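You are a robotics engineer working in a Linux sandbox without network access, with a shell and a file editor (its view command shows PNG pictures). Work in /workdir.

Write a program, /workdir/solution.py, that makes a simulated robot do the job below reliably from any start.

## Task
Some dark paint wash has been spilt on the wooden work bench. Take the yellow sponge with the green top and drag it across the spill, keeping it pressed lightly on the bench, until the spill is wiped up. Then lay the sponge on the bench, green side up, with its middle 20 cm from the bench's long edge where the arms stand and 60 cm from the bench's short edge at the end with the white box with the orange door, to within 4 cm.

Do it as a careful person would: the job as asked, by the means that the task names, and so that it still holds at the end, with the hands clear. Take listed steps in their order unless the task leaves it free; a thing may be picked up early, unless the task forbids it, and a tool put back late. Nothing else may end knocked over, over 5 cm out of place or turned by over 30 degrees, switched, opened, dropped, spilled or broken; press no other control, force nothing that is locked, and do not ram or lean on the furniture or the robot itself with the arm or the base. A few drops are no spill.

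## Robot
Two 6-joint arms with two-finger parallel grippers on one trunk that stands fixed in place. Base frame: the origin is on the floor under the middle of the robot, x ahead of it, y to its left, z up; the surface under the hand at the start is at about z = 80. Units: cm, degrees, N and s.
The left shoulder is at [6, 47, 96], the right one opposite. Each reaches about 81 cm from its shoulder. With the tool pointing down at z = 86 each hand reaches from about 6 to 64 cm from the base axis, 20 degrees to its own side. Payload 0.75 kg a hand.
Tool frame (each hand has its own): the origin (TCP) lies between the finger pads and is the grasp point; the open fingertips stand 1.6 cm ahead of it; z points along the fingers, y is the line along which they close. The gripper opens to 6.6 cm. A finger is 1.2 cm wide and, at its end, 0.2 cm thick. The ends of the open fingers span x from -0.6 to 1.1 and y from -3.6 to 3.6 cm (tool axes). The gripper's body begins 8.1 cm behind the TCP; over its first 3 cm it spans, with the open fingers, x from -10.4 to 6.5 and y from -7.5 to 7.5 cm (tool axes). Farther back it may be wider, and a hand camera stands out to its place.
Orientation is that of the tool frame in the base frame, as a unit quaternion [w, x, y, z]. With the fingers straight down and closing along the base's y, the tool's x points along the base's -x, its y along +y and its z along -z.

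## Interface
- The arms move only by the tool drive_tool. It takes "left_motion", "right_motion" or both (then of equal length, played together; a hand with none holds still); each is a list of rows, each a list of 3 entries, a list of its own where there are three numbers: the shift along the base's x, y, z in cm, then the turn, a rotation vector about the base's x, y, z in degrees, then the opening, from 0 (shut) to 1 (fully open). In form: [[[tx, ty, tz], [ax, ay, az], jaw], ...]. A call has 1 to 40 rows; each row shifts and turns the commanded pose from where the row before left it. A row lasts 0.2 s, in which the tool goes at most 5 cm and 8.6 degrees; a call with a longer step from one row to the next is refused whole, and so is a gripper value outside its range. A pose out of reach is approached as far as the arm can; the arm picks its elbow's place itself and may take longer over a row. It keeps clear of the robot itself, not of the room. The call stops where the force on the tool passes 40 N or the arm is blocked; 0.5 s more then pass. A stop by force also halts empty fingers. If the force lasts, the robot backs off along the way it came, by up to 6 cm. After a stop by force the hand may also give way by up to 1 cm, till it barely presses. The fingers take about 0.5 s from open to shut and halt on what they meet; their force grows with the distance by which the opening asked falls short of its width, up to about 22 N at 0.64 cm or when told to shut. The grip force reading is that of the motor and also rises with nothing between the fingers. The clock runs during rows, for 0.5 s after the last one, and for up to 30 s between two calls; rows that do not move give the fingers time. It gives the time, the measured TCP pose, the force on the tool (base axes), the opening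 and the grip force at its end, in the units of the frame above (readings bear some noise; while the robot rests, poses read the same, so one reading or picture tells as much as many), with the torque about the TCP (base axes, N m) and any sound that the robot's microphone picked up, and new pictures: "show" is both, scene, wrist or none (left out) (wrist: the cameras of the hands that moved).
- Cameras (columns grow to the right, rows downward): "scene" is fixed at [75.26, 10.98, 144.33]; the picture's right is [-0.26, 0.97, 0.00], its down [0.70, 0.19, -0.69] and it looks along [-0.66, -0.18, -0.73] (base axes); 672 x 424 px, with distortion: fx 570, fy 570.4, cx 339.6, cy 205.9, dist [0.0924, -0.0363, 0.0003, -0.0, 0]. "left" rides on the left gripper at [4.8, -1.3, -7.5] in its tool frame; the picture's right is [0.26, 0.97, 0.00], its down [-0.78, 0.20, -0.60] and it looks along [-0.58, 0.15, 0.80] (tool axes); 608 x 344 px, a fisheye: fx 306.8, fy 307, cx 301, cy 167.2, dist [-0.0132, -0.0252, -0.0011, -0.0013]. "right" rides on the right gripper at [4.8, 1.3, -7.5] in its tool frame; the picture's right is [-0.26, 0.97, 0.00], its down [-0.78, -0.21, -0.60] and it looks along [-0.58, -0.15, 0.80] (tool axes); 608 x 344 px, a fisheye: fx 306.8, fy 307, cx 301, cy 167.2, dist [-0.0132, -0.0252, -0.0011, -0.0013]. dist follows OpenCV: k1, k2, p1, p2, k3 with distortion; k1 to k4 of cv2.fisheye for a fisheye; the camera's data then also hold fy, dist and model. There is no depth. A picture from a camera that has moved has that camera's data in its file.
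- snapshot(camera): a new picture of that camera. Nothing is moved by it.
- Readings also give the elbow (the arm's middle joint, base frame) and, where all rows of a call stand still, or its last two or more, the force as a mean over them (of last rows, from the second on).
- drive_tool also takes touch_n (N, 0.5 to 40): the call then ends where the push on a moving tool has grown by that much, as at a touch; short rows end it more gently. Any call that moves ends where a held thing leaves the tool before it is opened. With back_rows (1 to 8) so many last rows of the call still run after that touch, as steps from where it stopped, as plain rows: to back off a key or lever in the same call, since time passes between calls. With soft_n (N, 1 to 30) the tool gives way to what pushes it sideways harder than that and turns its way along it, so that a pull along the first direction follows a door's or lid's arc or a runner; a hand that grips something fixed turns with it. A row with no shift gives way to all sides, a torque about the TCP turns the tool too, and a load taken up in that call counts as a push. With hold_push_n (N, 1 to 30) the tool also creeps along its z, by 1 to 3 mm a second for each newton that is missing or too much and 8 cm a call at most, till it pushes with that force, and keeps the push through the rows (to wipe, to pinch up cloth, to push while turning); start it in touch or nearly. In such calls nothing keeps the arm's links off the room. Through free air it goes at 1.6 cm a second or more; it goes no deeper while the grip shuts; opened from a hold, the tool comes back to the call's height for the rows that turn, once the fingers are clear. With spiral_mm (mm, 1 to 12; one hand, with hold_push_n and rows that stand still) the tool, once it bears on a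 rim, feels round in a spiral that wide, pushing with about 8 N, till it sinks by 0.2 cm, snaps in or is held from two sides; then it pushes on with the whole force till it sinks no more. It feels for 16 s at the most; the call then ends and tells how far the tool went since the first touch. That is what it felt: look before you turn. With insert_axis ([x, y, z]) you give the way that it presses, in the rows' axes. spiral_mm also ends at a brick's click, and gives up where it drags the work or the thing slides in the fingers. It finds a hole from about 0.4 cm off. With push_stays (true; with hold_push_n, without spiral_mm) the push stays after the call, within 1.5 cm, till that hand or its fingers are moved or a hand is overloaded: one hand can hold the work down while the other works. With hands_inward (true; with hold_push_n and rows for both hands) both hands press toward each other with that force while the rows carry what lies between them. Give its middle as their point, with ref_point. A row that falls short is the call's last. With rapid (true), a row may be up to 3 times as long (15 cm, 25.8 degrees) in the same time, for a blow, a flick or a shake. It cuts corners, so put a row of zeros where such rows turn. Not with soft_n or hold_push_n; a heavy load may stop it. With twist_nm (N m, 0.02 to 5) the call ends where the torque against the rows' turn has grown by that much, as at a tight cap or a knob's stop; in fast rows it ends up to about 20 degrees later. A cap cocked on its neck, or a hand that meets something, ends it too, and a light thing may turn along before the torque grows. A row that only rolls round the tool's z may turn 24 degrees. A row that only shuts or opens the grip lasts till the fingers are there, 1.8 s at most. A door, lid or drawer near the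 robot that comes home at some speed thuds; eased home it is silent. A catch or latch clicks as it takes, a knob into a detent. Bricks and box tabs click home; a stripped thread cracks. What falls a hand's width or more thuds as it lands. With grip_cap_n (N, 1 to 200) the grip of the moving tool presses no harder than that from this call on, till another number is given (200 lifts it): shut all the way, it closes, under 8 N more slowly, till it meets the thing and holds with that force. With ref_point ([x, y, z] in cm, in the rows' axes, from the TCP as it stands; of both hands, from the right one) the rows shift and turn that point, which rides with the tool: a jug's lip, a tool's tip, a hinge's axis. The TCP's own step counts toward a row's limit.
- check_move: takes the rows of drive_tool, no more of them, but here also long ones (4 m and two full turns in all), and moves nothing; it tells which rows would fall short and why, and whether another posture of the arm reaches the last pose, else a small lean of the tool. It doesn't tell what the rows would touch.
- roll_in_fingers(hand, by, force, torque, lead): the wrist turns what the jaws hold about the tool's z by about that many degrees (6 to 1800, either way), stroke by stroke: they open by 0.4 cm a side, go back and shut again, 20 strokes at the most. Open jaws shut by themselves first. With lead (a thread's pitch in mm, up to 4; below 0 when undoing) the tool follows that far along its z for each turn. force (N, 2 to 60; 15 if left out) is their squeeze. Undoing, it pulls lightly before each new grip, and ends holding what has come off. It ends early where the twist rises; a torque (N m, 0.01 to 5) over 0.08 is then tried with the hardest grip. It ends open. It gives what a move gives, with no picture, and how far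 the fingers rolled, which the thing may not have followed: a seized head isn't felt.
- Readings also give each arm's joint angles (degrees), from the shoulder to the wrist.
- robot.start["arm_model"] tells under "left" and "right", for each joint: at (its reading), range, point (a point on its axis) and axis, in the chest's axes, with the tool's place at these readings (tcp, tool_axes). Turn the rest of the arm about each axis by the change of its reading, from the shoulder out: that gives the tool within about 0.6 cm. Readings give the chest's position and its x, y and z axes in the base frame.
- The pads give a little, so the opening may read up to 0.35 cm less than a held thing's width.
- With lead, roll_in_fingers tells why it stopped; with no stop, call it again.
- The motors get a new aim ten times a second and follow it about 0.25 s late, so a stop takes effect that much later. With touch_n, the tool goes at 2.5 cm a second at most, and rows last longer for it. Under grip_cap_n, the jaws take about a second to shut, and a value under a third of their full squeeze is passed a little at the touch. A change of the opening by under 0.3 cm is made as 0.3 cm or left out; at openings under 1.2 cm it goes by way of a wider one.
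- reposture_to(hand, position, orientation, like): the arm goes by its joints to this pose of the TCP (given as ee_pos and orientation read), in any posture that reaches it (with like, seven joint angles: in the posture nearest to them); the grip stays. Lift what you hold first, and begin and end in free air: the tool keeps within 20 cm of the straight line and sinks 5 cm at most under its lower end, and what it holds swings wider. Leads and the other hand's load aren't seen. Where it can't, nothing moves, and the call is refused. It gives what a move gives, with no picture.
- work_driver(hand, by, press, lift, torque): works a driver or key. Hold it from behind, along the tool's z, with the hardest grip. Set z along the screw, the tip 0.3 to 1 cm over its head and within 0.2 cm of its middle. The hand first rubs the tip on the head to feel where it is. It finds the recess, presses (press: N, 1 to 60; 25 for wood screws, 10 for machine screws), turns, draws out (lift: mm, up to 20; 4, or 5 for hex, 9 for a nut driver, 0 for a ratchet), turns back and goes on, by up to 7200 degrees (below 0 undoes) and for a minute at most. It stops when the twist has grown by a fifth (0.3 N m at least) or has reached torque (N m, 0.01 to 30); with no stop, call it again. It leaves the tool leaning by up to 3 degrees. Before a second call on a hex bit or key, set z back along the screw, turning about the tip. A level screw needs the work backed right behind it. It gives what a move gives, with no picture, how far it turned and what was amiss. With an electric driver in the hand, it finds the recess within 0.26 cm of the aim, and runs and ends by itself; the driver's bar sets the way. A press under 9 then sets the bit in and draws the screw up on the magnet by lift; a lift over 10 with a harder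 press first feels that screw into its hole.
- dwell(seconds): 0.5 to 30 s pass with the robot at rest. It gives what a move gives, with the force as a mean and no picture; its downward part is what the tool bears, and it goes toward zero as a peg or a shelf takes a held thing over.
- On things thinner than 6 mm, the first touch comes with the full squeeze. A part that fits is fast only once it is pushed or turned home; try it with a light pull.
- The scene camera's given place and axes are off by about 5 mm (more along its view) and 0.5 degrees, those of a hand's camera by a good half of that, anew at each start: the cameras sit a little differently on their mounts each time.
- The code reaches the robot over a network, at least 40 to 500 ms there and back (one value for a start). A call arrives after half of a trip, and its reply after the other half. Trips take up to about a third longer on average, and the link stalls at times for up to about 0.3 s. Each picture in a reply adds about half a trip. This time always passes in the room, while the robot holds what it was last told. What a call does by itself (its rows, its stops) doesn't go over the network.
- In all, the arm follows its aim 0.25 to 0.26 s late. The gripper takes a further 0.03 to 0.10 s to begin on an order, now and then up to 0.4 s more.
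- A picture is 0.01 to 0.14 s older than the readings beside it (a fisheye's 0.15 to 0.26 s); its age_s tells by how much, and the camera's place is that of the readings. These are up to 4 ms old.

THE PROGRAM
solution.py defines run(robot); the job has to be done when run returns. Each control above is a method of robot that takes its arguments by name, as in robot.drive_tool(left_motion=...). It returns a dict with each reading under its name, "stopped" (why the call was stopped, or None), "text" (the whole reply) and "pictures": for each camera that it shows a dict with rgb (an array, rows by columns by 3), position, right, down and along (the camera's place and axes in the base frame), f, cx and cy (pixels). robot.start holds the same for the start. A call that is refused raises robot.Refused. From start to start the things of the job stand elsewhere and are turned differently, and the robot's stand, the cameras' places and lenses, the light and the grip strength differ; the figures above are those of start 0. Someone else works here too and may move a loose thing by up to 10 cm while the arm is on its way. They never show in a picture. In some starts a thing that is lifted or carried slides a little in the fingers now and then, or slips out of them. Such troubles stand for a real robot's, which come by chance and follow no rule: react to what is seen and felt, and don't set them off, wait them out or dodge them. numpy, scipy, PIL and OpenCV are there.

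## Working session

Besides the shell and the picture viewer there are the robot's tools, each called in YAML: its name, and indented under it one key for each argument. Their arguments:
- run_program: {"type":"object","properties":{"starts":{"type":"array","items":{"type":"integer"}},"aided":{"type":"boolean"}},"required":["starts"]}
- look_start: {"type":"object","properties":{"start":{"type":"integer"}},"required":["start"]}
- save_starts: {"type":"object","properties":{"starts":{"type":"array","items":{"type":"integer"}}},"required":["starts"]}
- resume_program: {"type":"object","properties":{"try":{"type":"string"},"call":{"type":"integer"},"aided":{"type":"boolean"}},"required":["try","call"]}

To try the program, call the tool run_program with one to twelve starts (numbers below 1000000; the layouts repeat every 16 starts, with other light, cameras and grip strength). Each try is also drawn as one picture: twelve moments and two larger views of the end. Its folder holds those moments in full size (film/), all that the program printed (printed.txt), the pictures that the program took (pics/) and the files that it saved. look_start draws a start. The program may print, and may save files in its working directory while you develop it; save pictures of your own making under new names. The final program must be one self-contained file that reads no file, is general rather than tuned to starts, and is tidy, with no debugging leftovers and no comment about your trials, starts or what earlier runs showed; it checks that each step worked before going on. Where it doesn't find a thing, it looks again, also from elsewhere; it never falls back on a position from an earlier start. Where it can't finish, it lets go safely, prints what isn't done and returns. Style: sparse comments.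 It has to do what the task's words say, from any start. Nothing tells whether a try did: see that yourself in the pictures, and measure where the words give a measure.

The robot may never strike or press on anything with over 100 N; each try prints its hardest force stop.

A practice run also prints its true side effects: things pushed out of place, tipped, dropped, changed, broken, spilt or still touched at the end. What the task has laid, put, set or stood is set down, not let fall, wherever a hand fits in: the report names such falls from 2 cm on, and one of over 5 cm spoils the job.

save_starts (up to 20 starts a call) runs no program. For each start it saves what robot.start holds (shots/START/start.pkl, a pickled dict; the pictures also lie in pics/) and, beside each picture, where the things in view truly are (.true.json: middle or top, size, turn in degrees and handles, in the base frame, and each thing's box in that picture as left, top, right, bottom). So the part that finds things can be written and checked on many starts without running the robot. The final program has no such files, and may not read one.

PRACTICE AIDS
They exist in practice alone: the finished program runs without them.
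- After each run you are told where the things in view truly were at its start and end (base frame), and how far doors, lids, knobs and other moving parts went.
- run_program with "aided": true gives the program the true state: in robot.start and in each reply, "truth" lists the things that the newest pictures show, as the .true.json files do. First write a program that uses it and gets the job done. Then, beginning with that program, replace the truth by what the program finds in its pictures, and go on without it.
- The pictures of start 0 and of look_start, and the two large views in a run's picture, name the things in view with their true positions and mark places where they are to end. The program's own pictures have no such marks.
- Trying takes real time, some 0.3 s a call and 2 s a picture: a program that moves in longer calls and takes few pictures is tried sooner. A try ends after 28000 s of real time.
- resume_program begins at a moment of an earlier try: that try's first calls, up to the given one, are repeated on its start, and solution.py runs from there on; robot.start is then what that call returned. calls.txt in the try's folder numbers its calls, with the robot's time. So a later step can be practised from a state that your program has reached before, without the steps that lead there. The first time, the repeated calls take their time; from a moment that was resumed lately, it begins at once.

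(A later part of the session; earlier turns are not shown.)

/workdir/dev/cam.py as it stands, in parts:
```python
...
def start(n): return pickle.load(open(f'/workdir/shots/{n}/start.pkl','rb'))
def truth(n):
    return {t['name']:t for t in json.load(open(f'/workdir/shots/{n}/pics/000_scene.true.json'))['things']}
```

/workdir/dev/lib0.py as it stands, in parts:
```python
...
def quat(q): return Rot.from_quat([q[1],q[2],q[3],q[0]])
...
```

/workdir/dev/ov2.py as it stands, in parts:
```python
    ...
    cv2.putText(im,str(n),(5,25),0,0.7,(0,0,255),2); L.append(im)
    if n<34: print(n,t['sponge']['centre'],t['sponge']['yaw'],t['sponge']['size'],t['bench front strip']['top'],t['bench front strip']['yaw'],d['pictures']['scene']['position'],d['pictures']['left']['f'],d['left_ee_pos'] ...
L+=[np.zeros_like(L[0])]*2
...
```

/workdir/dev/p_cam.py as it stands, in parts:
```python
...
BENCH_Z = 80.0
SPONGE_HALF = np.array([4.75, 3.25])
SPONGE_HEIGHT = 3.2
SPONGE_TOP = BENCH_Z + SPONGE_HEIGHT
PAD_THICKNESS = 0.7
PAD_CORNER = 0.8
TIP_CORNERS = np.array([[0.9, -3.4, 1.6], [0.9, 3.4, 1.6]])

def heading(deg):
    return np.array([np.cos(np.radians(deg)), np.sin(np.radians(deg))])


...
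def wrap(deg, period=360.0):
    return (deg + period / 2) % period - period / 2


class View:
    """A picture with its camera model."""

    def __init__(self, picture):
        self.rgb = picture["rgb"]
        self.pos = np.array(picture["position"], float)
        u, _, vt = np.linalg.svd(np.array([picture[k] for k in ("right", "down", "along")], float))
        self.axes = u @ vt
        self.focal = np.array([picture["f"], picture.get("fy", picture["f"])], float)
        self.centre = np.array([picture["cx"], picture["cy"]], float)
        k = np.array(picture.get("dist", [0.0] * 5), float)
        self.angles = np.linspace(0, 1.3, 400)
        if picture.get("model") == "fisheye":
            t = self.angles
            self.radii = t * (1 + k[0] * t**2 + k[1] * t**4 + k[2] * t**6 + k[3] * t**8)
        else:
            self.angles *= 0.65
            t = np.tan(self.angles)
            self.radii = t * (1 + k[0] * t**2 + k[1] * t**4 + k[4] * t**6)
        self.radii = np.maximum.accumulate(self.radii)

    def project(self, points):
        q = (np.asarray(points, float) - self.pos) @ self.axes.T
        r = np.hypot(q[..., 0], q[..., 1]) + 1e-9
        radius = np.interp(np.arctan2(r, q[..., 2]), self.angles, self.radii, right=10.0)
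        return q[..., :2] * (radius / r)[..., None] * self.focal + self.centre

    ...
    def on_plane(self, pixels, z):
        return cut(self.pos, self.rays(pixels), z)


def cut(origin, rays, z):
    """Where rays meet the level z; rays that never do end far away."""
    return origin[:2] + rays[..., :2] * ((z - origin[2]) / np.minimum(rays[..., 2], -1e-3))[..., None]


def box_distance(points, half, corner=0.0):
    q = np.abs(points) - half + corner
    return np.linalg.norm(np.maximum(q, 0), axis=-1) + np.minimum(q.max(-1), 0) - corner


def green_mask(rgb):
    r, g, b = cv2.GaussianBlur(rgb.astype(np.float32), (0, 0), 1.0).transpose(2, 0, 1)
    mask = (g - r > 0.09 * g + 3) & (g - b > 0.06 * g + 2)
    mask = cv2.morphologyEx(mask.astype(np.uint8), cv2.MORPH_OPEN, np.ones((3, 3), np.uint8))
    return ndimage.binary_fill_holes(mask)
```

View /workdir/dev/m.png

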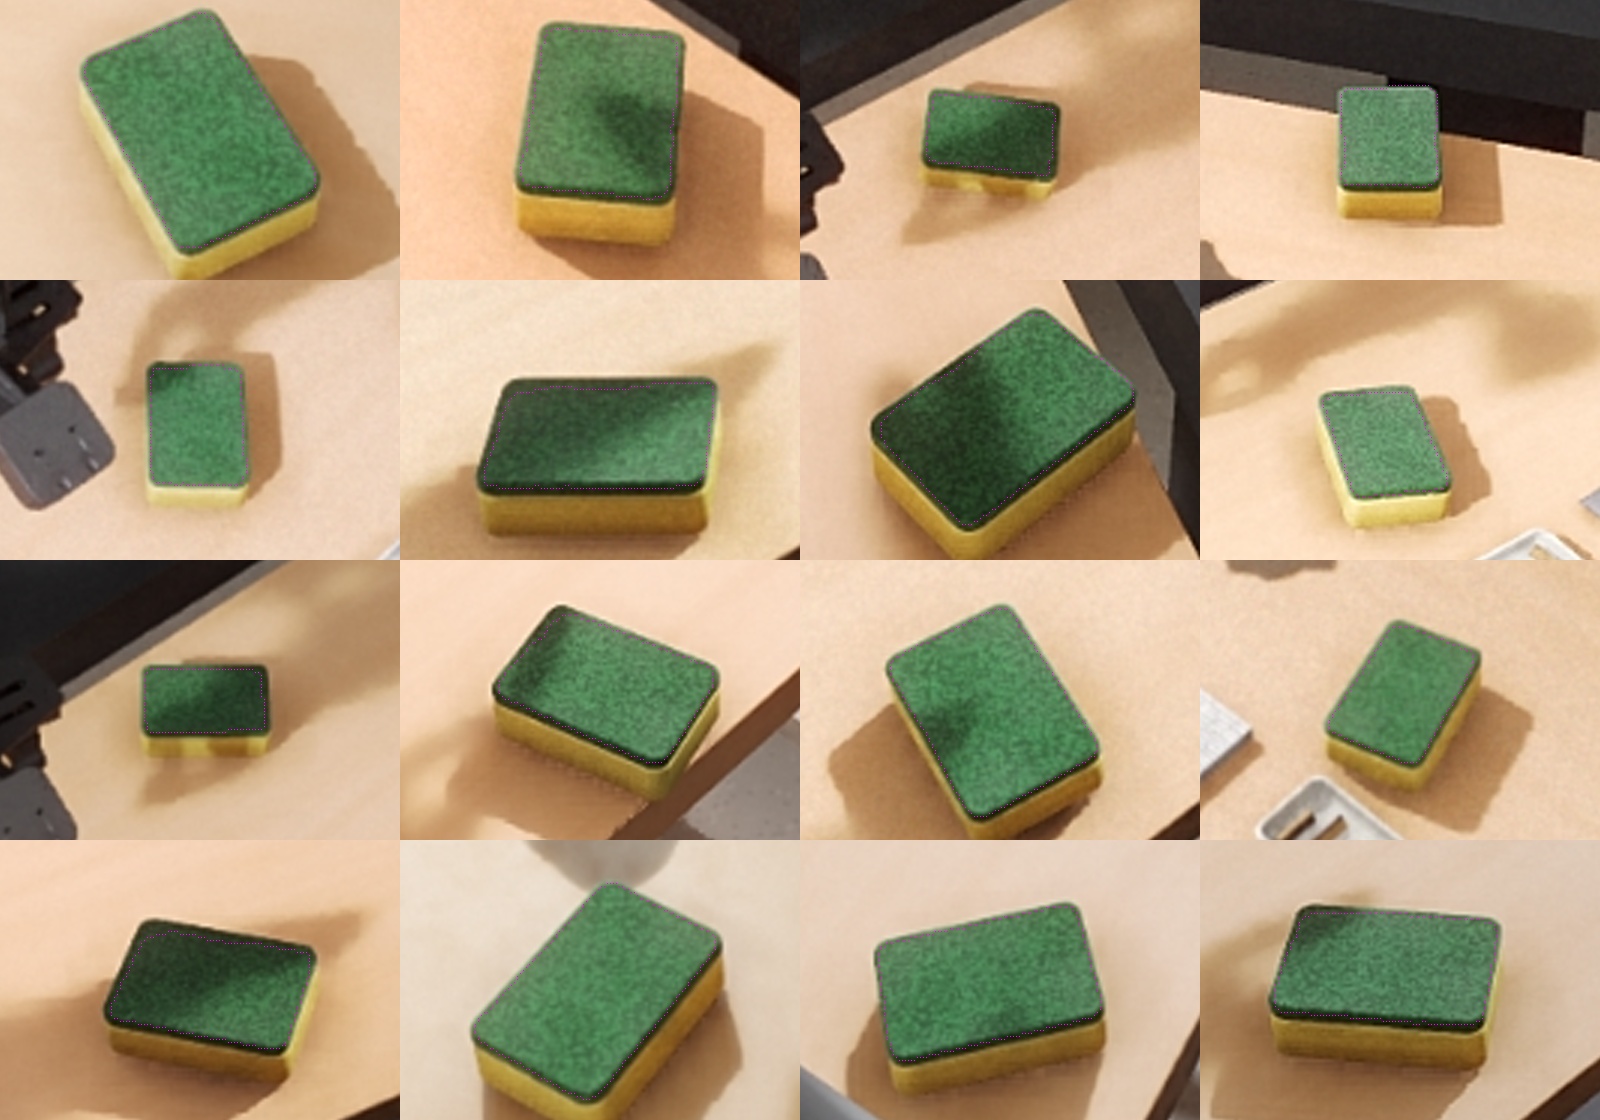

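```bash
cd /workdir; cat > dev/t2.py <<'E'
import sys; sys.path.insert(0,'dev')
from p_cam import *
from cam import start,truth
from lib0 import quat
np.set_printoptions(precision=2,suppress=True)
def find_tips(view,p,R):
    xs=np.arange(-0.6,2.6,0.02); out=[]
    grey=cv2.GaussianBlur(view.rgb.astype(np.float32),(0,0),0.8)[...,:2].max(-1)
    for sign in (-1,1):
        X,Y=np.meshgrid(xs,sign*np.arange(2.0,5.2,0.02),indexing='ij')
        uv=view.project(p+np.stack([X,Y,np.full_like(X,1.6)],-1)@R.as_matrix().T).astype(np.float32)
        patch=cv2.remap(grey,uv[...,0],uv[...,1],cv2.INTER_LINEAR)
        dark,light=np.median(patch[:25,-25:]),np.median(patch[-40:,:40])
        lab,_=ndimage.label(patch<(dark+light)/2)
        m=lab==lab[12,-12]
        i=np.argmax(np.where(m,X-np.abs(Y),-99))
        out.append((X.flat[i],Y.flat[i],dark,light))
    return np.array(out)
A={}
for side in('left','right'):
    A[side]=[]
    for n in range(56):
        d=start(n); v=View(d['pictures'][side])
        A[side].append(find_tips(v,np.array(d[side+'_ee_pos']),quat(d[side+'_orientation'])))
    a=np.array(A[side]); print(side,'median',np.median(a,0),'sd',a.std(0)); w=a[:,1,1]-a[:,0,1]; print('gap',np.sort(w)); print('dx',np.sort(a[:,1,0]-a[:,0,0])); print(np.sort(a[:,:,2].ravel())[-10:],np.sort(a[:,:,3].ravel())[:10])
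L=[]
for n,side in((3,'left'),(0,'right')):
    d=start(n); v=View(d['pictures'][side]); p=np.array(d[side+'_ee_pos']); R=quat(d[side+'_orientation'])
    X,Y=np.meshgrid(np.arange(5,-10,-.03),np.arange(-12,12,.03),indexing='ij')
    uv=v.project(p+np.stack([X,Y,np.full_like(X,1.6)],-1)@R.as_matrix().T).astype(np.float32)
    im=cv2.remap(v.rgb,uv[...,0],uv[...,1],cv2.INTER_LINEAR)[:,:,::-1].copy()
    im[(np.abs(X/2-np.round(X/2))<.008)|(np.abs(Y/2-np.round(Y/2))<.008)]=(255,0,0)
    L.append(im)
cv2.imwrite('dev/m.jpg',np.hstack(L))
E
python3 dev/t2.py
```

```text
left median [[  0.81  -3.3   68.13 218.16]
 [  0.74   3.28  58.42 228.66]] sd [[ 0.44  0.49 19.98 42.91]
 [ 0.29  0.45 15.15 26.76]]
gap [5.08 5.18 5.22 5.28 5.32 5.38 5.4  5.44 5.46 5.5  5.64 5.7  5.72 5.9  5.98 6.   6.08 6.28 6.34 6.36 6.42 6.44 6.48 6.48 6.48 6.5  6.5  6.5  6.52 6.56 6.56 6.56 6.58 6.6  6.6  6.62 6.62 6.66 6.66
 6.68 6.68 6.7  6.72 6.74 6.74 6.74 6.76 6.76 6.76 6.8  6.84 6.84 6.96 6.98 7.02 7.18]
dx [-1.56 -1.48 -1.44 -1.26 -1.12 -0.9  -0.78 -0.64 -0.52 -0.34 -0.32 -0.3  -0.28 -0.26 -0.12 -0.12 -0.08 -0.06 -0.06 -0.06 -0.06 -0.06 -0.06 -0.04 -0.04 -0.04 -0.04 -0.04 -0.04 -0.04 -0.04 -0.04 -0.04
 -0.04 -0.04 -0.02 -0.02 -0.02 -0.02 -0.02 -0.02 -0.02  0.    0.    0.    0.    0.    0.    0.    0.02  0.02  0.18  0.28  0.44  0.46  0.58]
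[ 81.44  82.56  82.66  84.52  88.03  90.06  93.24 105.38 109.41 197.25] [101.8  121.31 123.29 131.32 137.89 144.94 146.46 147.9  152.46 157.83]
right median [[  0.79  -3.33  71.47 238.91]
 [  0.82   3.4   74.19 177.09]] sd [[ 0.21  0.26 10.67 16.16]
 [ 0.36  0.36 24.12 39.6 ]]
gap [5.52 5.54 5.7  6.34 6.36 6.36 6.4  6.44 6.48 6.54 6.54 6.54 6.58 6.6  6.6  6.62 6.64 6.64 6.64 6.64 6.66 6.68 6.68 6.72 6.72 6.72 6.74 6.74 6.74 6.74 6.74 6.76 6.76 6.76 6.78 6.8  6.82 6.82 6.88
 6.88 6.88 6.9  6.9  6.9  6.92 6.92 6.96 6.98 7.   7.02 7.02 7.06 7.1  7.1  7.14 7.22]
dx [-0.3  -0.2  -0.12 -0.1  -0.1  -0.1  -0.08 -0.08 -0.06 -0.06 -0.06 -0.04 -0.04 -0.04 -0.02 -0.02 -0.02 -0.02 -0.02  0.    0.    0.    0.    0.    0.    0.    0.    0.    0.    0.    0.    0.02  0.02
  0.02  0.02  0.02  0.02  0.02  0.02  0.02  0.02  0.02  0.04  0.04  0.04  0.04  0.04  0.04  0.04  0.04  0.04  0.06  0.12  1.1   1.46  2.26]
[ 88.59  88.74  93.03  94.18  95.8  101.35 103.08 105.02 105.29 235.2 ] [119.01 138.49 138.64 139.27 141.07 145.41 146.9  148.01 148.96 148.99]
```

View /workdir/dev/m.jpg

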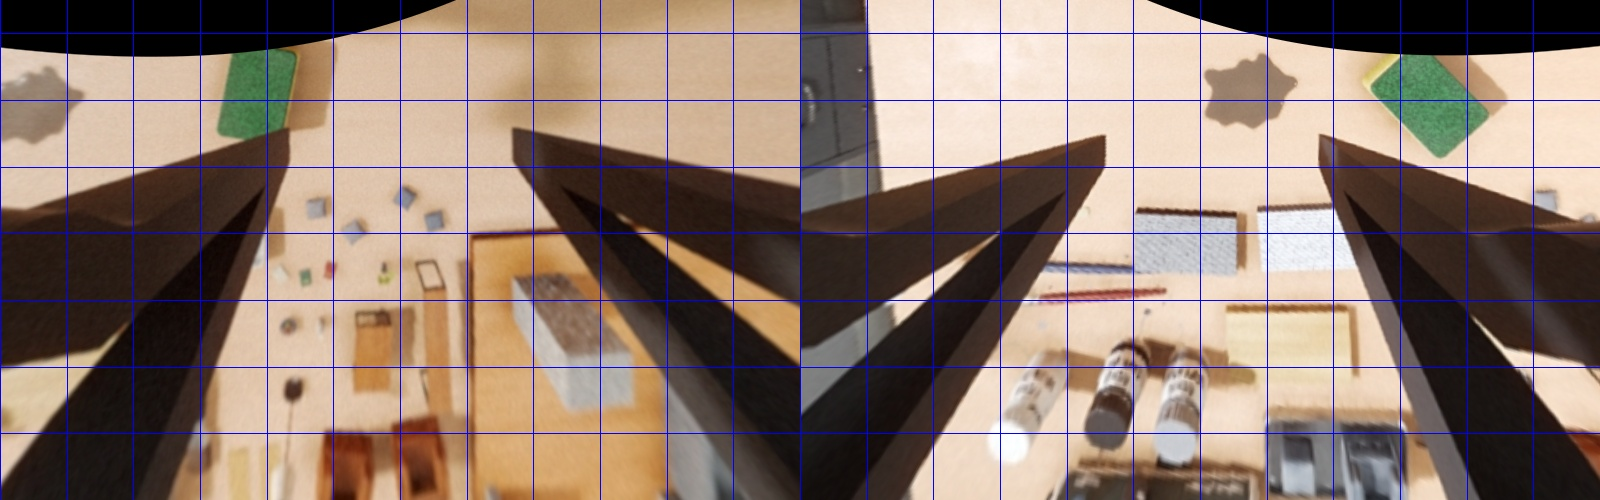

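```bash
cd /workdir; python3 - <<'E'
s=open('dev/p_cam.py').read()
s=s.replace("TIP_CORNERS = np.array([[0.9, -3.4, 1.6], [0.9, 3.4, 1.6]])","TIP = np.array([0.8, 3.35, 1.6])")
open('dev/p_cam.py','w').write(s)
E
cat > dev/p_sponge.py <<'E'


def sample(image, pixels):
    return ndimage.map_coordinates(image, [pixels[..., 1], pixels[..., 0]], order=1, mode="nearest")


def in_picture(view, pixels, margin=2):
    size = np.array(view.rgb.shape[1::-1])
    return ((pixels > margin) & (pixels < size - 1 - margin)).all(-1)


def find_mount_error(view, tcp, rot):
    """Shift of a hand camera (tool axes) that puts the open fingertips where they are seen."""
    grey = np.log(cv2.GaussianBlur(view.rgb[..., 1].astype(np.float32), (0, 0), 1.0) + 20)
    step = 0.02
    xs, ys = np.arange(-1.4, 2.4, step), np.arange(1.8, 5.8, step)
    run = np.arange(4, 38)
    tips = []
    for sign in (-1, 1):
        x, y = np.meshgrid(xs, sign * ys, indexing="ij")
        local = np.stack([x, y, np.full_like(x, TIP[2])], -1)
        patch = ndimage.gaussian_filter(sample(grey, view.project(tcp + local @ rot.as_matrix().T)), 1.5)
        up, out = np.gradient(patch)
        inner = np.sort([np.roll(-out, i, 0) for i in run], 0)[:24].mean(0)
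        upper = np.sort([np.roll(up, (round(0.25 * i), -i), (0, 1)) for i in run], 0)[:24].mean(0)
        score = (np.maximum(inner, 0) * np.maximum(upper, 0))[40:, :-40]
        i, j = np.unravel_index(score.argmax(), score.shape)
        if score[i, j] < 0.02**2:
            return None
        tips.append(local[i + 40, j])
    scale = 2 * TIP[1] / (tips[1][1] - tips[0][1])
    if abs(scale - 1) > 0.12 or abs(tips[1][0] - tips[0][0]) > 0.2:
        return None
    camera = rot.inv().apply(view.pos - tcp)
    return TIP * [1, 0, 1] - scale * (np.mean(tips, 0) - camera) - camera


def behind_fingers(view, pixels):
    """Which pixels of a hand camera lie on or next to its fingers."""
    if view.hand is None:
        return np.zeros(pixels.shape[:-1], bool)
    tcp, rot, gap = view.hand
    origin = rot.inv().apply(view.pos - tcp)
    rays = view.rays(pixels) @ rot.as_matrix()
    p = origin + rays * ((TIP[2] - origin[2]) / np.maximum(rays[..., 2:], 1e-3))
    x, out = p[..., 0] - TIP[0], np.abs(p[..., 1]) - gap / 2
    slope = np.where(p[..., 1] * origin[1] > 0, 0.3, 0.55)
    return (x < 0.25 - 0.17 * np.maximum(out, 0)) & (out > -0.2 + slope * np.maximum(-x - 1.2, 0))


def pad_outline(view, mask):
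    """Points on the free rim of the green pad, and the outward directions there."""
    contours, _ = cv2.findContours(mask.astype(np.uint8), cv2.RETR_EXTERNAL, cv2.CHAIN_APPROX_NONE)
    rim = np.vstack([ndimage.gaussian_filter1d(c[:, 0].astype(float), 3, axis=0, mode="wrap") for c in contours])
    tangent = np.roll(rim, -1, 0) - np.roll(rim, 1, 0)
    normal = tangent[:, ::-1] * [-1, 1] / (np.linalg.norm(tangent, axis=1, keepdims=True) + 1e-9)
    keep = slice(None, None, max(1, len(rim) // 140))
    rim, normal = rim[keep], normal[keep]
    steps = np.arange(-3, 8.1, 0.5)
    red = cv2.GaussianBlur(view.rgb[..., 0].astype(np.float32), (0, 0), 0.9)
    profile = sample(red, rim[:, None] + steps[:, None] * normal[:, None])
    rise = profile[:, 2:] - profile[:, :-2]
    points = rim + normal * steps[1:-1][rise.argmax(1)][:, None]
    outside, inside = sample(red, points + 2.5 * normal), sample(red, points - 2.5 * normal)
    free = (outside > 1.3 * inside + 15) & (outside > 70)
    free &= in_picture(view, points) & in_picture(view, rim) & ~behind_fingers(view, points)
    return points[free], normal[free]


class Sighting:
    """The sponge as one camera sees it. For a hand camera, rise and tilt tell how the hand truly stands."""

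    def __init__(self, params, spread, misfit):
        self.xy, self.yaw, self.rise = params[:2], float(params[2]), float(params[3])
        self.tilt = Rot.from_rotvec([params[4], params[5], 0], degrees=True)
        self.spread, self.misfit = spread, misfit


def find_sponge(view, tilt_sd=4.0):
    green = green_mask(view.rgb)
    labels, count = ndimage.label(green)
    blobs = []
    for k, box in enumerate(ndimage.find_objects(labels), 1):
        rows, cols = np.nonzero(labels[box] == k)
        if len(rows) < 60:
            continue
        flat = view.on_plane(np.stack([cols + box[1].start, rows + box[0].start], -1), SPONGE_TOP)
        centre, area = flat.mean(0), cv2.contourArea(cv2.convexHull(flat.astype(np.float32)))
        if 10 < centre[0] < 70 and abs(centre[1]) < 65 and area < 150:
            blobs.append((area, k, centre))
    if not blobs or max(blobs)[0] < 12:
        return None
    centre = max(blobs)[2]
    mask = np.isin(labels, [k for _, k, c in blobs if np.linalg.norm(c - centre) < 6])
    points, normal = pad_outline(view, mask)
    if len(points) < 25:
        return None
    rays = view.rays(points)
    per_pixel = np.linalg.norm(view.on_plane(points + normal, SPONGE_TOP) - view.on_plane(points, SPONGE_TOP), axis=1)
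    sigma = np.hypot(per_pixel, 0.04)
    pivot = view.pos if view.hand is None else view.hand[0]
    prior = np.array([1.0, 0.3, 0.3] if view.hand is None else [1.0, tilt_sd, tilt_sd])

    def rig(p):
        tilt = Rot.from_rotvec([p[4], p[5], 0], degrees=True).as_matrix()
        return pivot + tilt @ (view.pos - pivot) + [0, 0, p[3]], tilt

    def axes(p):
        return np.array([heading(p[2]), heading(p[2] + 90)])

    def errors(p):
        origin, tilt = rig(p)
        flat = [(cut(origin, rays @ tilt.T, z) - p[:2]) @ axes(p).T for z in (SPONGE_TOP - 0.1, SPONGE_TOP - PAD_THICKNESS)]
        return box_distance(np.array(flat), SPONGE_HALF, PAD_CORNER).min(0) / sigma

    def residuals(p):
        e = errors(p)
        return np.concatenate([np.sign(e) * np.sqrt(2 * np.log1p(e**2 / 2)), 2 * p[3:] / prior])

    grid = np.stack(np.meshgrid(np.linspace(-1, 1, 12), np.linspace(-1, 1, 8)), -1).reshape(-1, 2) * (SPONGE_HALF - 0.7)

    def misfit(p):
        origin, tilt = rig(p)
        top = np.column_stack([p[:2] + grid @ axes(p), np.full(len(grid), SPONGE_TOP)])
        pixels = view.project(view.pos + (top - origin) @ tilt)
        bare = in_picture(view, pixels) & (sample(view.rgb[..., 0], pixels) > 140) & (sample(green * 1.0, pixels) < 0.5)
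        return bare.mean() * 2 + (np.abs(errors(p)) > 2.5).mean()

    flat = view.on_plane(points, SPONGE_TOP)
    seeds = []
    for yaw in np.arange(0, 180, 7.5):
        frame = axes([0, 0, yaw])
        local = flat @ frame.T
        low, high = np.percentile(local, 3, 0) + SPONGE_HALF, np.percentile(local, 97, 0) - SPONGE_HALF
        for a in (low[0], high[0]):
            for b in (low[1], high[1]):
                seeds.append(np.array([*(np.array([a, b]) @ frame), yaw, 0, 0, 0]))
    seeds.sort(key=lambda p: np.minimum(np.abs(errors(p)) * sigma, 1.0).mean() + misfit(p) * 0.2)
    fits = [least_squares(residuals, p, x_scale=[1, 1, 10, 1, 5, 5], max_nfev=40) for p in seeds[:4]]
    best = min(fits, key=lambda f: f.cost / len(points) + misfit(f.x))
    spread = np.sqrt(np.diag(np.linalg.inv(best.jac.T @ best.jac + 1e-6 * np.eye(6))))
    seen = Sighting(best.x, spread, misfit(best.x))
    return seen if seen.misfit < 0.35 and spread[:2].max() < 0.6 and spread[2] < 4 else None
E
python3 - <<'E'
s=open('/workdir/dev/p_cam.py').read()
s=s.replace('''    def __init__(self, picture):
        self.rgb = picture["rgb"]''','''    def __init__(self, picture, hand=None):
        self.rgb = picture["rgb"]
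        self.hand = hand''')
open('/workdir/dev/p_cam.py','w').write(s)
E
cat > dev/t3.py <<'E'
import sys,time; sys.path.insert(0,'dev')
exec(open('dev/p_cam.py').read()+open('dev/p_sponge.py').read())
from cam import start,truth
from lib0 import quat
np.set_printoptions(precision=2,suppress=True,linewidth=200)
for side in('left','right'):
    A=[];t0=time.time()
    for n in range(56):
        d=start(n); v=View(d['pictures'][side])
        e=find_mount_error(v,np.array(d[side+'_ee_pos']),quat(d[side+'_orientation']))
        if e is None: print(side,n,'none')
        else: A.append(e)
    A=np.array(A); print(side,A.mean(0),A.std(0),np.abs(A).max(0),(time.time()-t0)/56)
A=[];t0=time.time()
for n in range(56):
    d=start(n); t=truth(n)['sponge']; s=find_sponge(View(d['pictures']['scene']))
    if s is None: print(n,'none'); continue
    A.append([*(s.xy-t['centre'][:2]),wrap(s.yaw-t['yaw'],180),s.rise,s.misfit])
A=np.array(A); print(A.mean(0),A.std(0),np.abs(A).max(0),(time.time()-t0)/56)
for n in range(20):
    d=start(n); t=truth(n)['sponge']
    for side in ('left','right'):
        p,R=np.array(d[side+'_ee_pos']),quat(d[side+'_orientation'])
        v=View(d['pictures'][side],(p,R,6.6)); e=find_mount_error(v,p,R)
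        if e is not None: v.pos+=R.apply(e)
        s=find_sponge(v)
        if s is not None: print(n,side,s.xy-t['centre'][:2],round(wrap(s.yaw-t['yaw'],180),1),round(s.rise,2),s.tilt.as_rotvec(degrees=True),s.spread,round(s.misfit,2))
E
python3 dev/t3.py
```

```text
left [-0.    0.03 -0.09] [0.27 0.18 0.29] [0.73 0.46 0.96] 0.033922327416283746
right [-0.04 -0.02 -0.05] [0.25 0.22 0.26] [0.7  0.48 0.6 ] 0.03484665070261274
[-0.45 -0.07 -0.    0.64  0.  ] [0.65 0.6  0.39 0.53 0.01] [1.68 1.42 0.84 2.7  0.08] 0.06763909118516105
0 left [ 0.36 -1.04] 2.6 0.11 [ 0.43 -1.39  0.  ] [0.47 0.3  0.45 0.21 0.74 1.22] 0.0
0 right [-1.22  0.72] 2.4 0.02 [-1.92 -1.96  0.  ] [0.35 0.26 0.37 0.3  0.76 0.92] 0.0
1 left [-1.14 -0.69] -5.5 0.17 [-1.77  0.14  0.  ] [0.56 0.23 0.51 0.39 0.71 1.38] 0.0
2 left [0.23 0.08] -1.5 0.17 [ 1.4  -2.68  0.  ] [0.31 0.39 0.44 0.25 1.11 0.95] 0.0
3 left [-0.64 -2.09] 0.1 -0.12 [0.88 1.08 0.  ] [0.59 0.55 0.49 0.37 1.37 1.43] 0.0
3 right [0.17 0.45] 2.1 0.32 [3.23 2.5  0.  ] [0.34 0.15 0.65 0.47 0.69 0.82] 0.0
4 left [0.52 0.41] -1.2 0.53 [-1.89 -0.75  0.  ] [0.48 0.48 0.48 0.36 1.36 1.39] 0.0
5 left [ 0.42 -1.21] -2.5 -0.13 [-0.88 -0.13  0.  ] [0.44 0.28 0.49 0.19 0.78 1.27] 0.0
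5 right [-0.41  0.91] 0.8 0.21 [-0.96  0.64  0.  ] [0.22 0.11 0.33 0.23 0.53 0.81] 0.0
8 left [0.84 0.11] -3.5 -0.02 [-2.11 -0.7   0.  ] [0.35 0.53 0.59 0.41 1.33 1.16] 0.0
12 left [1.34 0.24] 3.6 0.33 [-1.38  0.13  0.  ] [0.57 0.48 0.29 0.26 1.22 1.49] 0.0
12 right [ 0.84 -0.24] -2.4 0.09 [ 0.88 -0.85  0.  ] [0.34 0.18 0.79 0.48 0.64 1.01] 0.0
13 left [0.84 1.69] 3.7 0.14 [-0.45 -2.29  0.  ] [0.36 0.35 0.35 0.26 0.73 0.83] 0.0
13 right [-1.28  0.3 ] 4.9 0.12 [1.77 0.64 0.  ] [0.15 0.12 0.46 0.39 0.68 0.67] 0.0
15 right [0.67 0.07] -0.9 0.06 [ 0.81 -1.61  0.  ] [0.4  0.19 0.75 0.47 0.68 0.98] 0.0
16 left [ 0.27 -0.89] 2.1 0.46 [ 1.01 -2.    0.  ] [0.36 0.52 0.46 0.32 1.1  0.91] 0.0
16 right [-1.45  1.19] 2.4 0.13 [-1.46 -2.13  0.  ] [0.34 0.28 0.41 0.34 0.67 0.76] 0.0
17 right [-1.09  0.83] 4.1 -0.04 [-0.48 -0.18  0.  ] [0.45 0.19 0.64 0.48 0.69 1.4 ] 0.0
18 left [ 0.24 -0.14] -1.1 0.21 [ 1.22 -2.41  0.  ] [0.32 0.43 0.47 0.25 1.15 0.92] 0.0
19 right [1.09 0.51] 2.5 0.22 [2.33 0.83 0.  ] [0.59 0.23 0.74 0.47 0.78 1.46] 0.0
```

```bash
cd /workdir; cat > dev/t4.py <<'E'
import sys,time,pickle; sys.path.insert(0,'dev')
exec(open('dev/p_cam.py').read()+open('dev/p_sponge.py').read())
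from cam import start,truth
from lib0 import quat
np.set_printoptions(precision=3,suppress=True,linewidth=200)
D=[]
for n in range(56):
    d=start(n); t=truth(n)['sponge']; v=View(d['pictures']['scene']); g=green_mask(v.rgb); lab,_=ndimage.label(g)
    u=v.project(np.array(t['centre'])+[0,0,1.6]).astype(int); m=lab==lab[u[1],u[0]]
    p,nn=pad_outline(v,m); D.append((v,v.rays(p),np.array([*t['centre'][:2],t['yaw']])))
def res(x):
    out=[]
    for i,(v,rays,t) in enumerate(D):
        p=t+x[4+3*i:7+3*i]; ax=np.array([heading(p[2]),heading(p[2]+90)])
        flat=[(cut(v.pos,rays,z)-p[:2])@ax.T for z in (SPONGE_TOP-.1,SPONGE_TOP-x[3])]
        out.append(box_distance(np.array(flat),x[:2],x[2]).min(0))
    return np.concatenate(out)
f=least_squares(res,np.r_[4.75,3.25,.8,.7,np.zeros(3*len(D))],loss='soft_l1',f_scale=.05)
print(f.x[:4],f.fun.std(),f.x[4:].reshape(-1,3).mean(0),f.x[4:].reshape(-1,3).std(0))
log=dict((i,r) for i,(tag,r) in enumerate(pickle.load(open('runs/003_start0/log.pkl','rb'))))
for i,r in log.items():
    if 'left' in r['pictures'] and r['left_finger_gap']>6:
        p,R=np.array(r['left_ee_pos']),quat(r['left_orientation'])
        v=View(r['pictures']['left'],(p,R,6.6)); e=find_mount_error(v,p,R)
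        if e is not None: v.pos+=R.apply(e)
        s=find_sponge(v); t=[t for t in r['truth'] if t['name']=='sponge'][0]
        print(i,p,e,s and (s.xy-t['centre'][:2],round(wrap(s.yaw-t['yaw'],180),1),round(s.rise,2),s.tilt.as_rotvec(degrees=True),s.spread,round(s.misfit,2)))
E
python3 dev/t4.py
```

```text
[4.712 3.204 0.81  0.659] 0.07598425764289182 [-0.213 -0.107  0.028] [0.618 0.551 0.393]
1 [39.49  5.32 93.89] [ 0.162 -0.157 -0.251] (array([-0.236, -0.412]), 2.5, 0.27, array([ 2.116, -0.493,  0.   ]), array([0.247, 0.198, 0.247, 0.046, 0.904, 1.099]), np.float64(0.0))
4 [39.55  5.24 87.61] [ 0.15  -0.163 -0.223] (array([-1.816,  2.087]), 3.6, 0.18, array([ 1.929, -0.559,  0.   ]), array([0.146, 0.163, 0.246, 0.098, 1.098, 1.147]), np.float64(0.0))
5 [39.37  5.3  86.4 ] [ 0.175 -0.151 -0.28 ] (array([-1.761, -2.058]), 4.2, -0.02, array([ 1.432, -1.324,  0.   ]), array([0.262, 0.273, 0.972, 0.353, 1.352, 1.427]), np.float64(0.0))
6 [39.39  5.3  85.73] [ 0.175 -0.151 -0.28 ] (array([-1.94 , -2.223]), 4.3, -0.04, array([ 1.42, -1.2 ,  0.  ]), array([0.468, 0.466, 1.059, 0.353, 1.34 , 1.424]), np.float64(0.0))
7 [39.39  5.3  85.04] [ 0.163 -0.157 -0.252] None
8 [39.38  5.26 84.5 ] [ 0.195 -0.171 -0.28 ] None
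9 [39.37  5.3  83.75] [ 0.175 -0.191 -0.28 ] (array([-2.574, -2.788]), 4.6, -0.08, array([ 1.254, -0.78 ,  0.   ]), array([0.403, 0.406, 1.219, 0.354, 1.33 , 1.442]), np.float64(0.0))
10 [39.35  5.3  83.03] [ 0.19  -0.163 -0.224] (array([-2.917, -3.113]), 4.9, -0.09, array([ 0.896, -0.364,  0.   ]), array([0.337, 0.349, 1.435, 0.354, 1.449, 1.599]), np.float64(0.0))
14 [39.38  5.33 82.92] [ 0.185 -0.171 -0.281] (array([-3.009, -3.243]), 4.8, -0.11, array([ 0.797, -0.149,  0.   ]), array([0.218, 0.232, 1.294, 0.355, 1.5  , 1.658]), np.float64(0.0))
15 [39.13  5.38 90.05] [ 0.185 -0.151 -0.281] (array([-0.87 , -1.388]), 4.0, 0.04, array([ 0.877, -0.991,  0.   ]), array([0.256, 0.278, 0.717, 0.354, 1.376, 1.404]), np.float64(0.0))
```

```bash
cd /workdir; python3 - <<'E'
s=open('dev/p_cam.py').read()
s=s.replace("SPONGE_HALF = np.array([4.75, 3.25])","SPONGE_HALF = np.array([4.71, 3.21])").replace("PAD_THICKNESS = 0.7","PAD_THICKNESS = 0.66")
open('dev/p_cam.py','w').write(s)
s=open('dev/p_sponge.py').read()
s=s.replace("[1.0, 0.3, 0.3] if","[0.2, 0.3, 0.3] if")
s=s.replace('''    def errors(p):
        origin, tilt = rig(p)
        flat = [(cut(origin, rays @ tilt.T, z) - p[:2]) @ axes(p).T for z in (SPONGE_TOP - 0.1, SPONGE_TOP - PAD_THICKNESS)]
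        return box_distance(np.array(flat), SPONGE_HALF, PAD_CORNER).min(0) / sigma
''','''    def on_pad(p):
        origin, tilt = rig(p)
        return np.array([(cut(origin, rays @ tilt.T, SPONGE_TOP - d) - p[:2]) @ axes(p).T for d in (0.1, PAD_THICKNESS)])

    def errors(p):
        return box_distance(on_pad(p), SPONGE_HALF, PAD_CORNER).min(0) / sigma
''')
i=s.index("    spread = np.sqrt")
s=s[:i]+'''    straight = np.abs(on_pad(best.x)[0][np.abs(errors(best.x)) < 2]) < SPONGE_HALF - 1.2 * PAD_CORNER
    if misfit(best.x) > 0.35 or straight.sum(0).min() < 5:
        return None
    return Sighting(best.x)
'''
s=s.replace("def __init__(self, params, spread, misfit):","def __init__(self, params):").replace("        self.spread, self.misfit = spread, misfit\n","")
open('dev/p_sponge.py','w').write(s)
E
cat > dev/p_hand.py <<'E'


DOWN = Rot.from_matrix(np.diag([-1.0, 1.0, -1.0]))


def attitude(yaw, lean=0.0, roll=0.0):
    """Tool orientation: fingers down, tipped forward along the heading yaw by lean."""
    return Rot.from_euler("ZXY", [yaw, roll, -lean], degrees=True) * DOWN


def angles(rot):
    yaw, roll, pitch = (rot * DOWN.inv()).as_euler("ZXY", degrees=True)
    return np.array([yaw, -pitch, roll])


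class Rig:
    def __init__(self, robot):
        self.robot = robot
        self.state = robot.start
        self.hands = {side: Hand(self, side) for side in ("left", "right")}

    def drive(self, **arguments):
        self.state = self.robot.drive_tool(**arguments)
        return self.state

    def scene(self):
        return View(self.robot.snapshot(camera="scene")["pictures"]["scene"])


class Hand:
    def __init__(self, rig, side):
        self.rig, self.side = rig, side
        self.sign = 1 if side == "left" else -1
        self.shoulder = np.array(rig.state["arm_model"][side]["point"][1]) + rig.state["chest position"]
        self.jaw = 1.0
        self.mounts = []

    def read(self, name):
        return np.array(self.rig.state[f"{self.side}_{name}"], float)

    @property
    def pos(self):
        return self.read("ee_pos")

    @property
    def rot(self):
        return Rot.from_quat(np.roll(self.read("orientation"), -1))

    @property
    def gap(self):
        return float(self.read("finger_gap"))

    def rows(self, shift, turn, speed):
        count = max(1, int(np.ceil(max(np.linalg.norm(shift) / speed, np.linalg.norm(turn) / 7.0))))
        return [[(np.array(shift, float) / count).tolist(), (np.array(turn, float) / count).tolist(), self.jaw]] * count

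    def play(self, rows, **options):
        for i in range(0, len(rows), 40):
            stopped = self.rig.drive(**{f"{self.side}_motion": rows[i:i + 40]}, **options)["stopped"]
            if stopped:
                return stopped
        return None

    def shift(self, shift=(0, 0, 0), turn=(0, 0, 0), speed=3.0, **options):
        return self.play(self.rows(shift, turn, speed), **options)

    def error(self, pos, rot):
        return np.array(pos, float) - self.pos, (rot * self.rot.inv()).as_rotvec(degrees=True)

    def go(self, pos, rot, within=0.5, tries=3, speed=3.0):
        """The joints lag and stick, so what the readings say is missing gets added on."""
        for _ in range(tries):
            shift, turn = self.error(pos, rot)
            if np.linalg.norm(shift) < within and np.linalg.norm(turn) < 1 + 3 * within:
                return True
            if self.shift(shift, turn, speed):
                return False
        return np.linalg.norm(self.error(pos, rot)[0]) < within

    def grip(self, jaw, **options):
        self.jaw = jaw
        self.play(self.rows((0, 0, 0), (0, 0, 0), 1) * 5, **options)

    def look(self):
        picture = self.rig.robot.snapshot(camera=self.side)["pictures"][self.side]
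        view = View(picture, (self.pos, self.rot, self.gap))
        if self.gap > 6.55 and len(self.mounts) < 7:
            mount = find_mount_error(view, self.pos, self.rot)
            if mount is not None:
                self.mounts.append(mount)
        if self.mounts:
            view.pos += self.rot.apply(np.median(self.mounts, 0))
        return view
E
cat > dev/dbg.py <<'E'


import pickle
np.set_printoptions(precision=2,suppress=True,linewidth=220)
class Spy:
    def __init__(s,robot): s.r=robot; s.start=robot.start; s.Refused=robot.Refused; s.log=[('start',{},robot.start)]; s.truth=None; s.verbose=True; s.n=0; s.see(robot.start)
    def see(s,r):
        for t in r.get('truth') or []:
            if t['name']=='sponge': s.truth=t
    def __getattr__(s,name):
        f=getattr(s.r,name)
        def g(**kw):
            r=f(**kw); s.n+=1; s.log.append((name,kw,r)); s.see(r)
            if s.verbose and name=='drive_tool':
                for k in ('left','right'):
                    if k+'_motion' in kw:
                        m=kw[k+'_motion']
                        print(f"  #{s.n} {r['time_s']:.0f}s {k[0]} d",np.sum([x[0] for x in m],0),'p',np.array(r[k+'_ee_pos']),angles(Rot.from_quat(np.roll(r[k+'_orientation'],-1))).round(1),'F',r[k+'_force'],'g',r[k+'_finger_gap'],r[k+'_gripper_force'],r['stopped'] or '')
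            return r
        return g
    def save(s): pickle.dump(s.log,open('log.pkl','wb'))
    def tr(s): return s.truth and (s.truth['centre'],s.truth['yaw'],s.truth['tilt'])
def show(tag,seen,robot):
    print(tag,seen and (seen.xy,round(seen.yaw,1),round(seen.rise,2),seen.tilt.as_rotvec(degrees=True)[:2]),'truth',robot.tr())
E
cat > dev/e2.py <<'E'
def run(robot):
    robot=Spy(robot)
    try: trial(robot)
    finally: robot.save()
def trial(robot):
    rig=Rig(robot); L,Rr=rig.hands['left'],rig.hands['right']
    Rr.go([30,-35,100],attitude(0),tries=1)
    seen=find_sponge(rig.scene()); show('scene',seen,robot)
    for off in (0,0.25,-0.5,0.8):
        yaw=wrap(seen.yaw+45,180)-45
        for z in (92,88,86.0,86.0):
            side=heading(yaw+90)*off
            L.go([*(seen.xy+side),z-(seen.rise if z<92 else 0)],seen.tilt.inv()*attitude(yaw),within=0.5 if z>87 else 0.1,tries=2 if z>87 else 5,speed=2)
            s=find_sponge(L.look()); show('hand',s,robot)
            if s is None:
                L.go([*L.pos[:2],95],L.rot); s=find_sponge(L.look()); show('hand again',s,robot)
            if s is None: s=find_sponge(rig.scene()); show('scene again',s,robot)
            seen=s; yaw+=wrap(seen.yaw-yaw,180)
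        print('OFFSET',off,'seen',(L.pos[:2]-seen.xy)@heading(yaw+90))
        xy=seen.xy+heading(yaw+90)*off; rot=seen.tilt.inv()*attitude(yaw)
        for z in np.arange(85.5,82.6,-0.4):
            d,t=L.error([*xy,0],rot); d[2]=-0.4
            L.shift(d,t*.5,speed=.3)
        s=find_sponge(L.look()); show('down',s,robot); rig.scene()
        L.grip(0.0); L.look(); print(robot.tr())
        L.go(L.pos+[0,0,3],L.rot,tries=2); s=find_sponge(L.look()); show('lifted',s,robot)
        L.go(L.pos*[1,1,0]+[0,0,82.7],rot,tries=2)
        L.grip(1.0)
        L.go(L.pos+[0,0,9],L.rot,tries=2,speed=1.5)
        s=find_sponge(L.look()); show('after',s,robot)
        seen=s or find_sponge(rig.scene())
E
cat dev/p_cam.py dev/p_sponge.py dev/p_hand.py dev/dbg.py dev/e2.py > solution.py; python3 -c "import solution"
```

```text
(no output)
```

run_program:
  starts: [3]
  aided: true

```text
start 3: the program ran to its end; ended at 150 s after 129 calls; force stops 5, the hardest at 40 N; side effects: sponge was laid on the spill, not wiped over it; picture: runs/006_start3/film.png
truly, at the start (base frame, cm): sponge middle [37.5, 16.8, 81.6], turned -11.0 degrees; bench front strip top [35.0, 65.0, 80.0], turned -90.0 degrees; white brick panel middle [54.5, -1.0, 80.5], turned -88.0 degrees; miniature cushion middle [51.0, 22.5, 80.4], turned -86.0 degrees; miniature cushion middle [50.4, 32.4, 80.4], turned -122.0 degrees; grey brick panel middle [55.0, -14.5, 80.5], turned -93.0 degrees; miniature cushion middle [53.8, 26.6, 80.4], turned -55.0 degrees; miniature log middle [52.9, 16.0, 80.7], turned -90.0 degrees; miniature cushion middle [53.2, 35.8, 80.4], turned -78.0 degrees; miniature log middle [54.1, 11.2, 80.7], turned -90.0 degrees; miniature log middle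 [53.2, 12.9, 80.7], turned -90.0 degrees; miniature log middle [53.8, 14.8, 80.7], turned -90.0 degrees; log dish middle [53.5, 13.5, 80.7], turned -90.0 degrees; miniature potted palm middle [58.0, 30.0, 81.1], turned -70.0 degrees; miniature book middle [58.0, 24.0, 80.2], turned -105.0 degrees; miniature book middle [58.6, 21.3, 80.2], turned -80.0 degrees
truly, at the end (base frame, cm): sponge middle [37.7, 22.1, 81.6], turned -8.0 degrees; bench front strip top [35.0, 65.0, 80.0], turned -90.0 degrees; miniature cushion middle [51.0, 22.5, 80.4], turned -86.0 degrees; miniature log middle [52.9, 16.0, 80.7], turned -90.0 degrees; miniature cushion middle [53.8, 26.6, 80.4], turned -55.0 degrees; miniature log middle [53.8, 14.8, 80.7], turned -90.0 degrees; miniature cushion middle [50.4, 32.4, 80.4], turned -122.0 degrees; miniature log middle [53.2, 12.9, 80.7], turned -90.0 degrees; log dish middle [53.5, 13.5, 80.7], turned -90.0 degrees; miniature log middle [54.1, 11.2, 80.7], turned -90.0 degrees; miniature book middle [58.0, 18.6, 80.2], turned -55.0 degrees; miniature book middle [58.0, 24.0, 80.2], turned -105.0 degrees; miniature book middle [58.6, 21.3, 80.2], turned -80.0 degrees; miniature potted palm middle [58.0, 30.0, 81.1], turned -70.0 degrees; miniature cushion middle [53.2, 35.8, 80.4], turned -78.0 degrees; miniature vase middle [63.5, 23.0, 80.8], turned -90.0 degrees
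5, array([3.53, 0.3 ])) truth ([38.0, 20.6, 81.6], -9.0, 0)
  #106 122s l d [ 0.08 -0.04 -2.46] p [37.88 20.94 86.07] [-8.1  0.8 -3.3] F [2.1, -1.7, 5.5] g 6.58 0.1 
hand (array([37.79, 20.16]), 172.2, -0.16, array([3.64, 0.62])) truth ([38.0, 20.6, 81.6], -9.0, 0)
hand (array([37.79, 20.17]), 172.2, -0.18, array([3.71, 0.65])) truth ([38.0, 20.6, 81.6], -9.0, 0)
OFFSET 0.8 seen 0.7771875713286133
  #109 125s l d [ 0.02  0.02 -0.4 ] p [37.88 20.96 85.66] [-7.9  0.9 -3.3] F [1.4, -1.7, 6.0] g 6.58 0.1 
  #110 126s l d [ 0.02  0.   -0.4 ] p [37.95 20.93 85.28] [-7.8  1.2 -3.4] F [1.7, -1.8, 5.8] g 6.58 0.1 
  #111 127s l d [-0.05  0.03 -0.4 ] p [37.93 21.   84.87] [-7.7  1.1 -3.4] F [1.2, -2.1, 4.9] g 6.58 0.1 
  #112 129s l d [-0.03 -0.04 -0.4 ] p [37.9  21.01 84.52] [-7.7  1.3 -3.6] F [1.1, -2.1, 7.4] g 6.58 0.1 
  #113 130s l d [-0.   -0.05 -0.4 ] p [37.97 20.92 84.24] [-7.7  1.3 -3.7] F [1.6, -0.6, 9.2] g 6.55 0.1 
  #114 131s l d [-0.07  0.04 -0.4 ] p [37.93 20.96 84.01] [-7.9  1.5 -3.9] F [2.8, -1.5, 7.9] g 6.55 0.1 
  #115 132s l d [-0.03  0.   -0.4 ] p [37.94 20.94 83.81] [-7.9  1.8 -4. ] F [1.3, 0.1, 12.0] g 6.55 0.1 
  #116 134s l d [-0.04  0.02 -0.4 ] p [37.94 20.93 83.51] [-7.7  1.5 -3.9] F [-6.8, 6.8, 12.8] g 6.55 0.1 
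down (array([37.81, 20.17]), -7.7, 1.13, array([3.66, 0.46])) truth ([38.0, 20.7, 80.9], -10.0, 0)
  #119 137s l d [0. 0. 0.] p [38.04 21.08 83.52] [-7.7  1.5 -3.6] F [0.3, 3.4, 14.1] g 0.0 15.9 
([38.0, 20.1, 80.9], -9.0, 1)
  #121 139s l d [0. 0. 3.] p [37.29 21.4  84.22] [-7.4 -0.9 -2.4] F [0.6, 0.5, -7.5] g 0.0 16.3 
  #122 140s l d [ 0.75 -0.32  2.3 ] p [37.82 20.96 86.29] [-7.6  0.8 -3.3] F [0.2, 0.0, -9.6] g 0.0 16.1 
lifted None truth ([37.4, 20.4, 81.6], -9.0, 0)
  #124 142s l d [ 0.    0.   -3.59] p [38.52 20.56 84.75] [-8.4  3.4 -4.9] F [1.4, -3.3, 6.3] g 0.0 17.0 
  #125 143s l d [-0.7   0.4  -2.05] p [38.38 20.75 84.  ] [-8.   3.  -4.6] F [-2.3, 1.9, -0.1] g 0.07 1.6 stopped in row 1 (left hand): the force on the tool passed its limit at 40 N (the readings are from after the stop); the commanded pose is now the measured one
  #126 146s l d [0. 0. 0.] p [38.46 20.38 84.79] [-8.2  3.6 -5.3] F [-3.3, 0.8, 5.3] g 6.6 0.0 
  #127 148s l d [0. 0. 9.] p [38.35 20.57 91.83] [-8.   1.7 -4.2] F [1.7, -0.2, -8.0] g 6.6 0.1 
  #128 149s l d [ 0.11 -0.19  1.96] p [38.47 20.53 93.84] [-8.3  3.6 -5.1] F [0.8, 0.1, -8.6] g 6.6 0.1 
after (array([37.58, 21.42]), 173.1, -0.28, array([ 3.04, -0.58])) truth ([37.7, 22.1, 81.6], -8.0, 0)
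```

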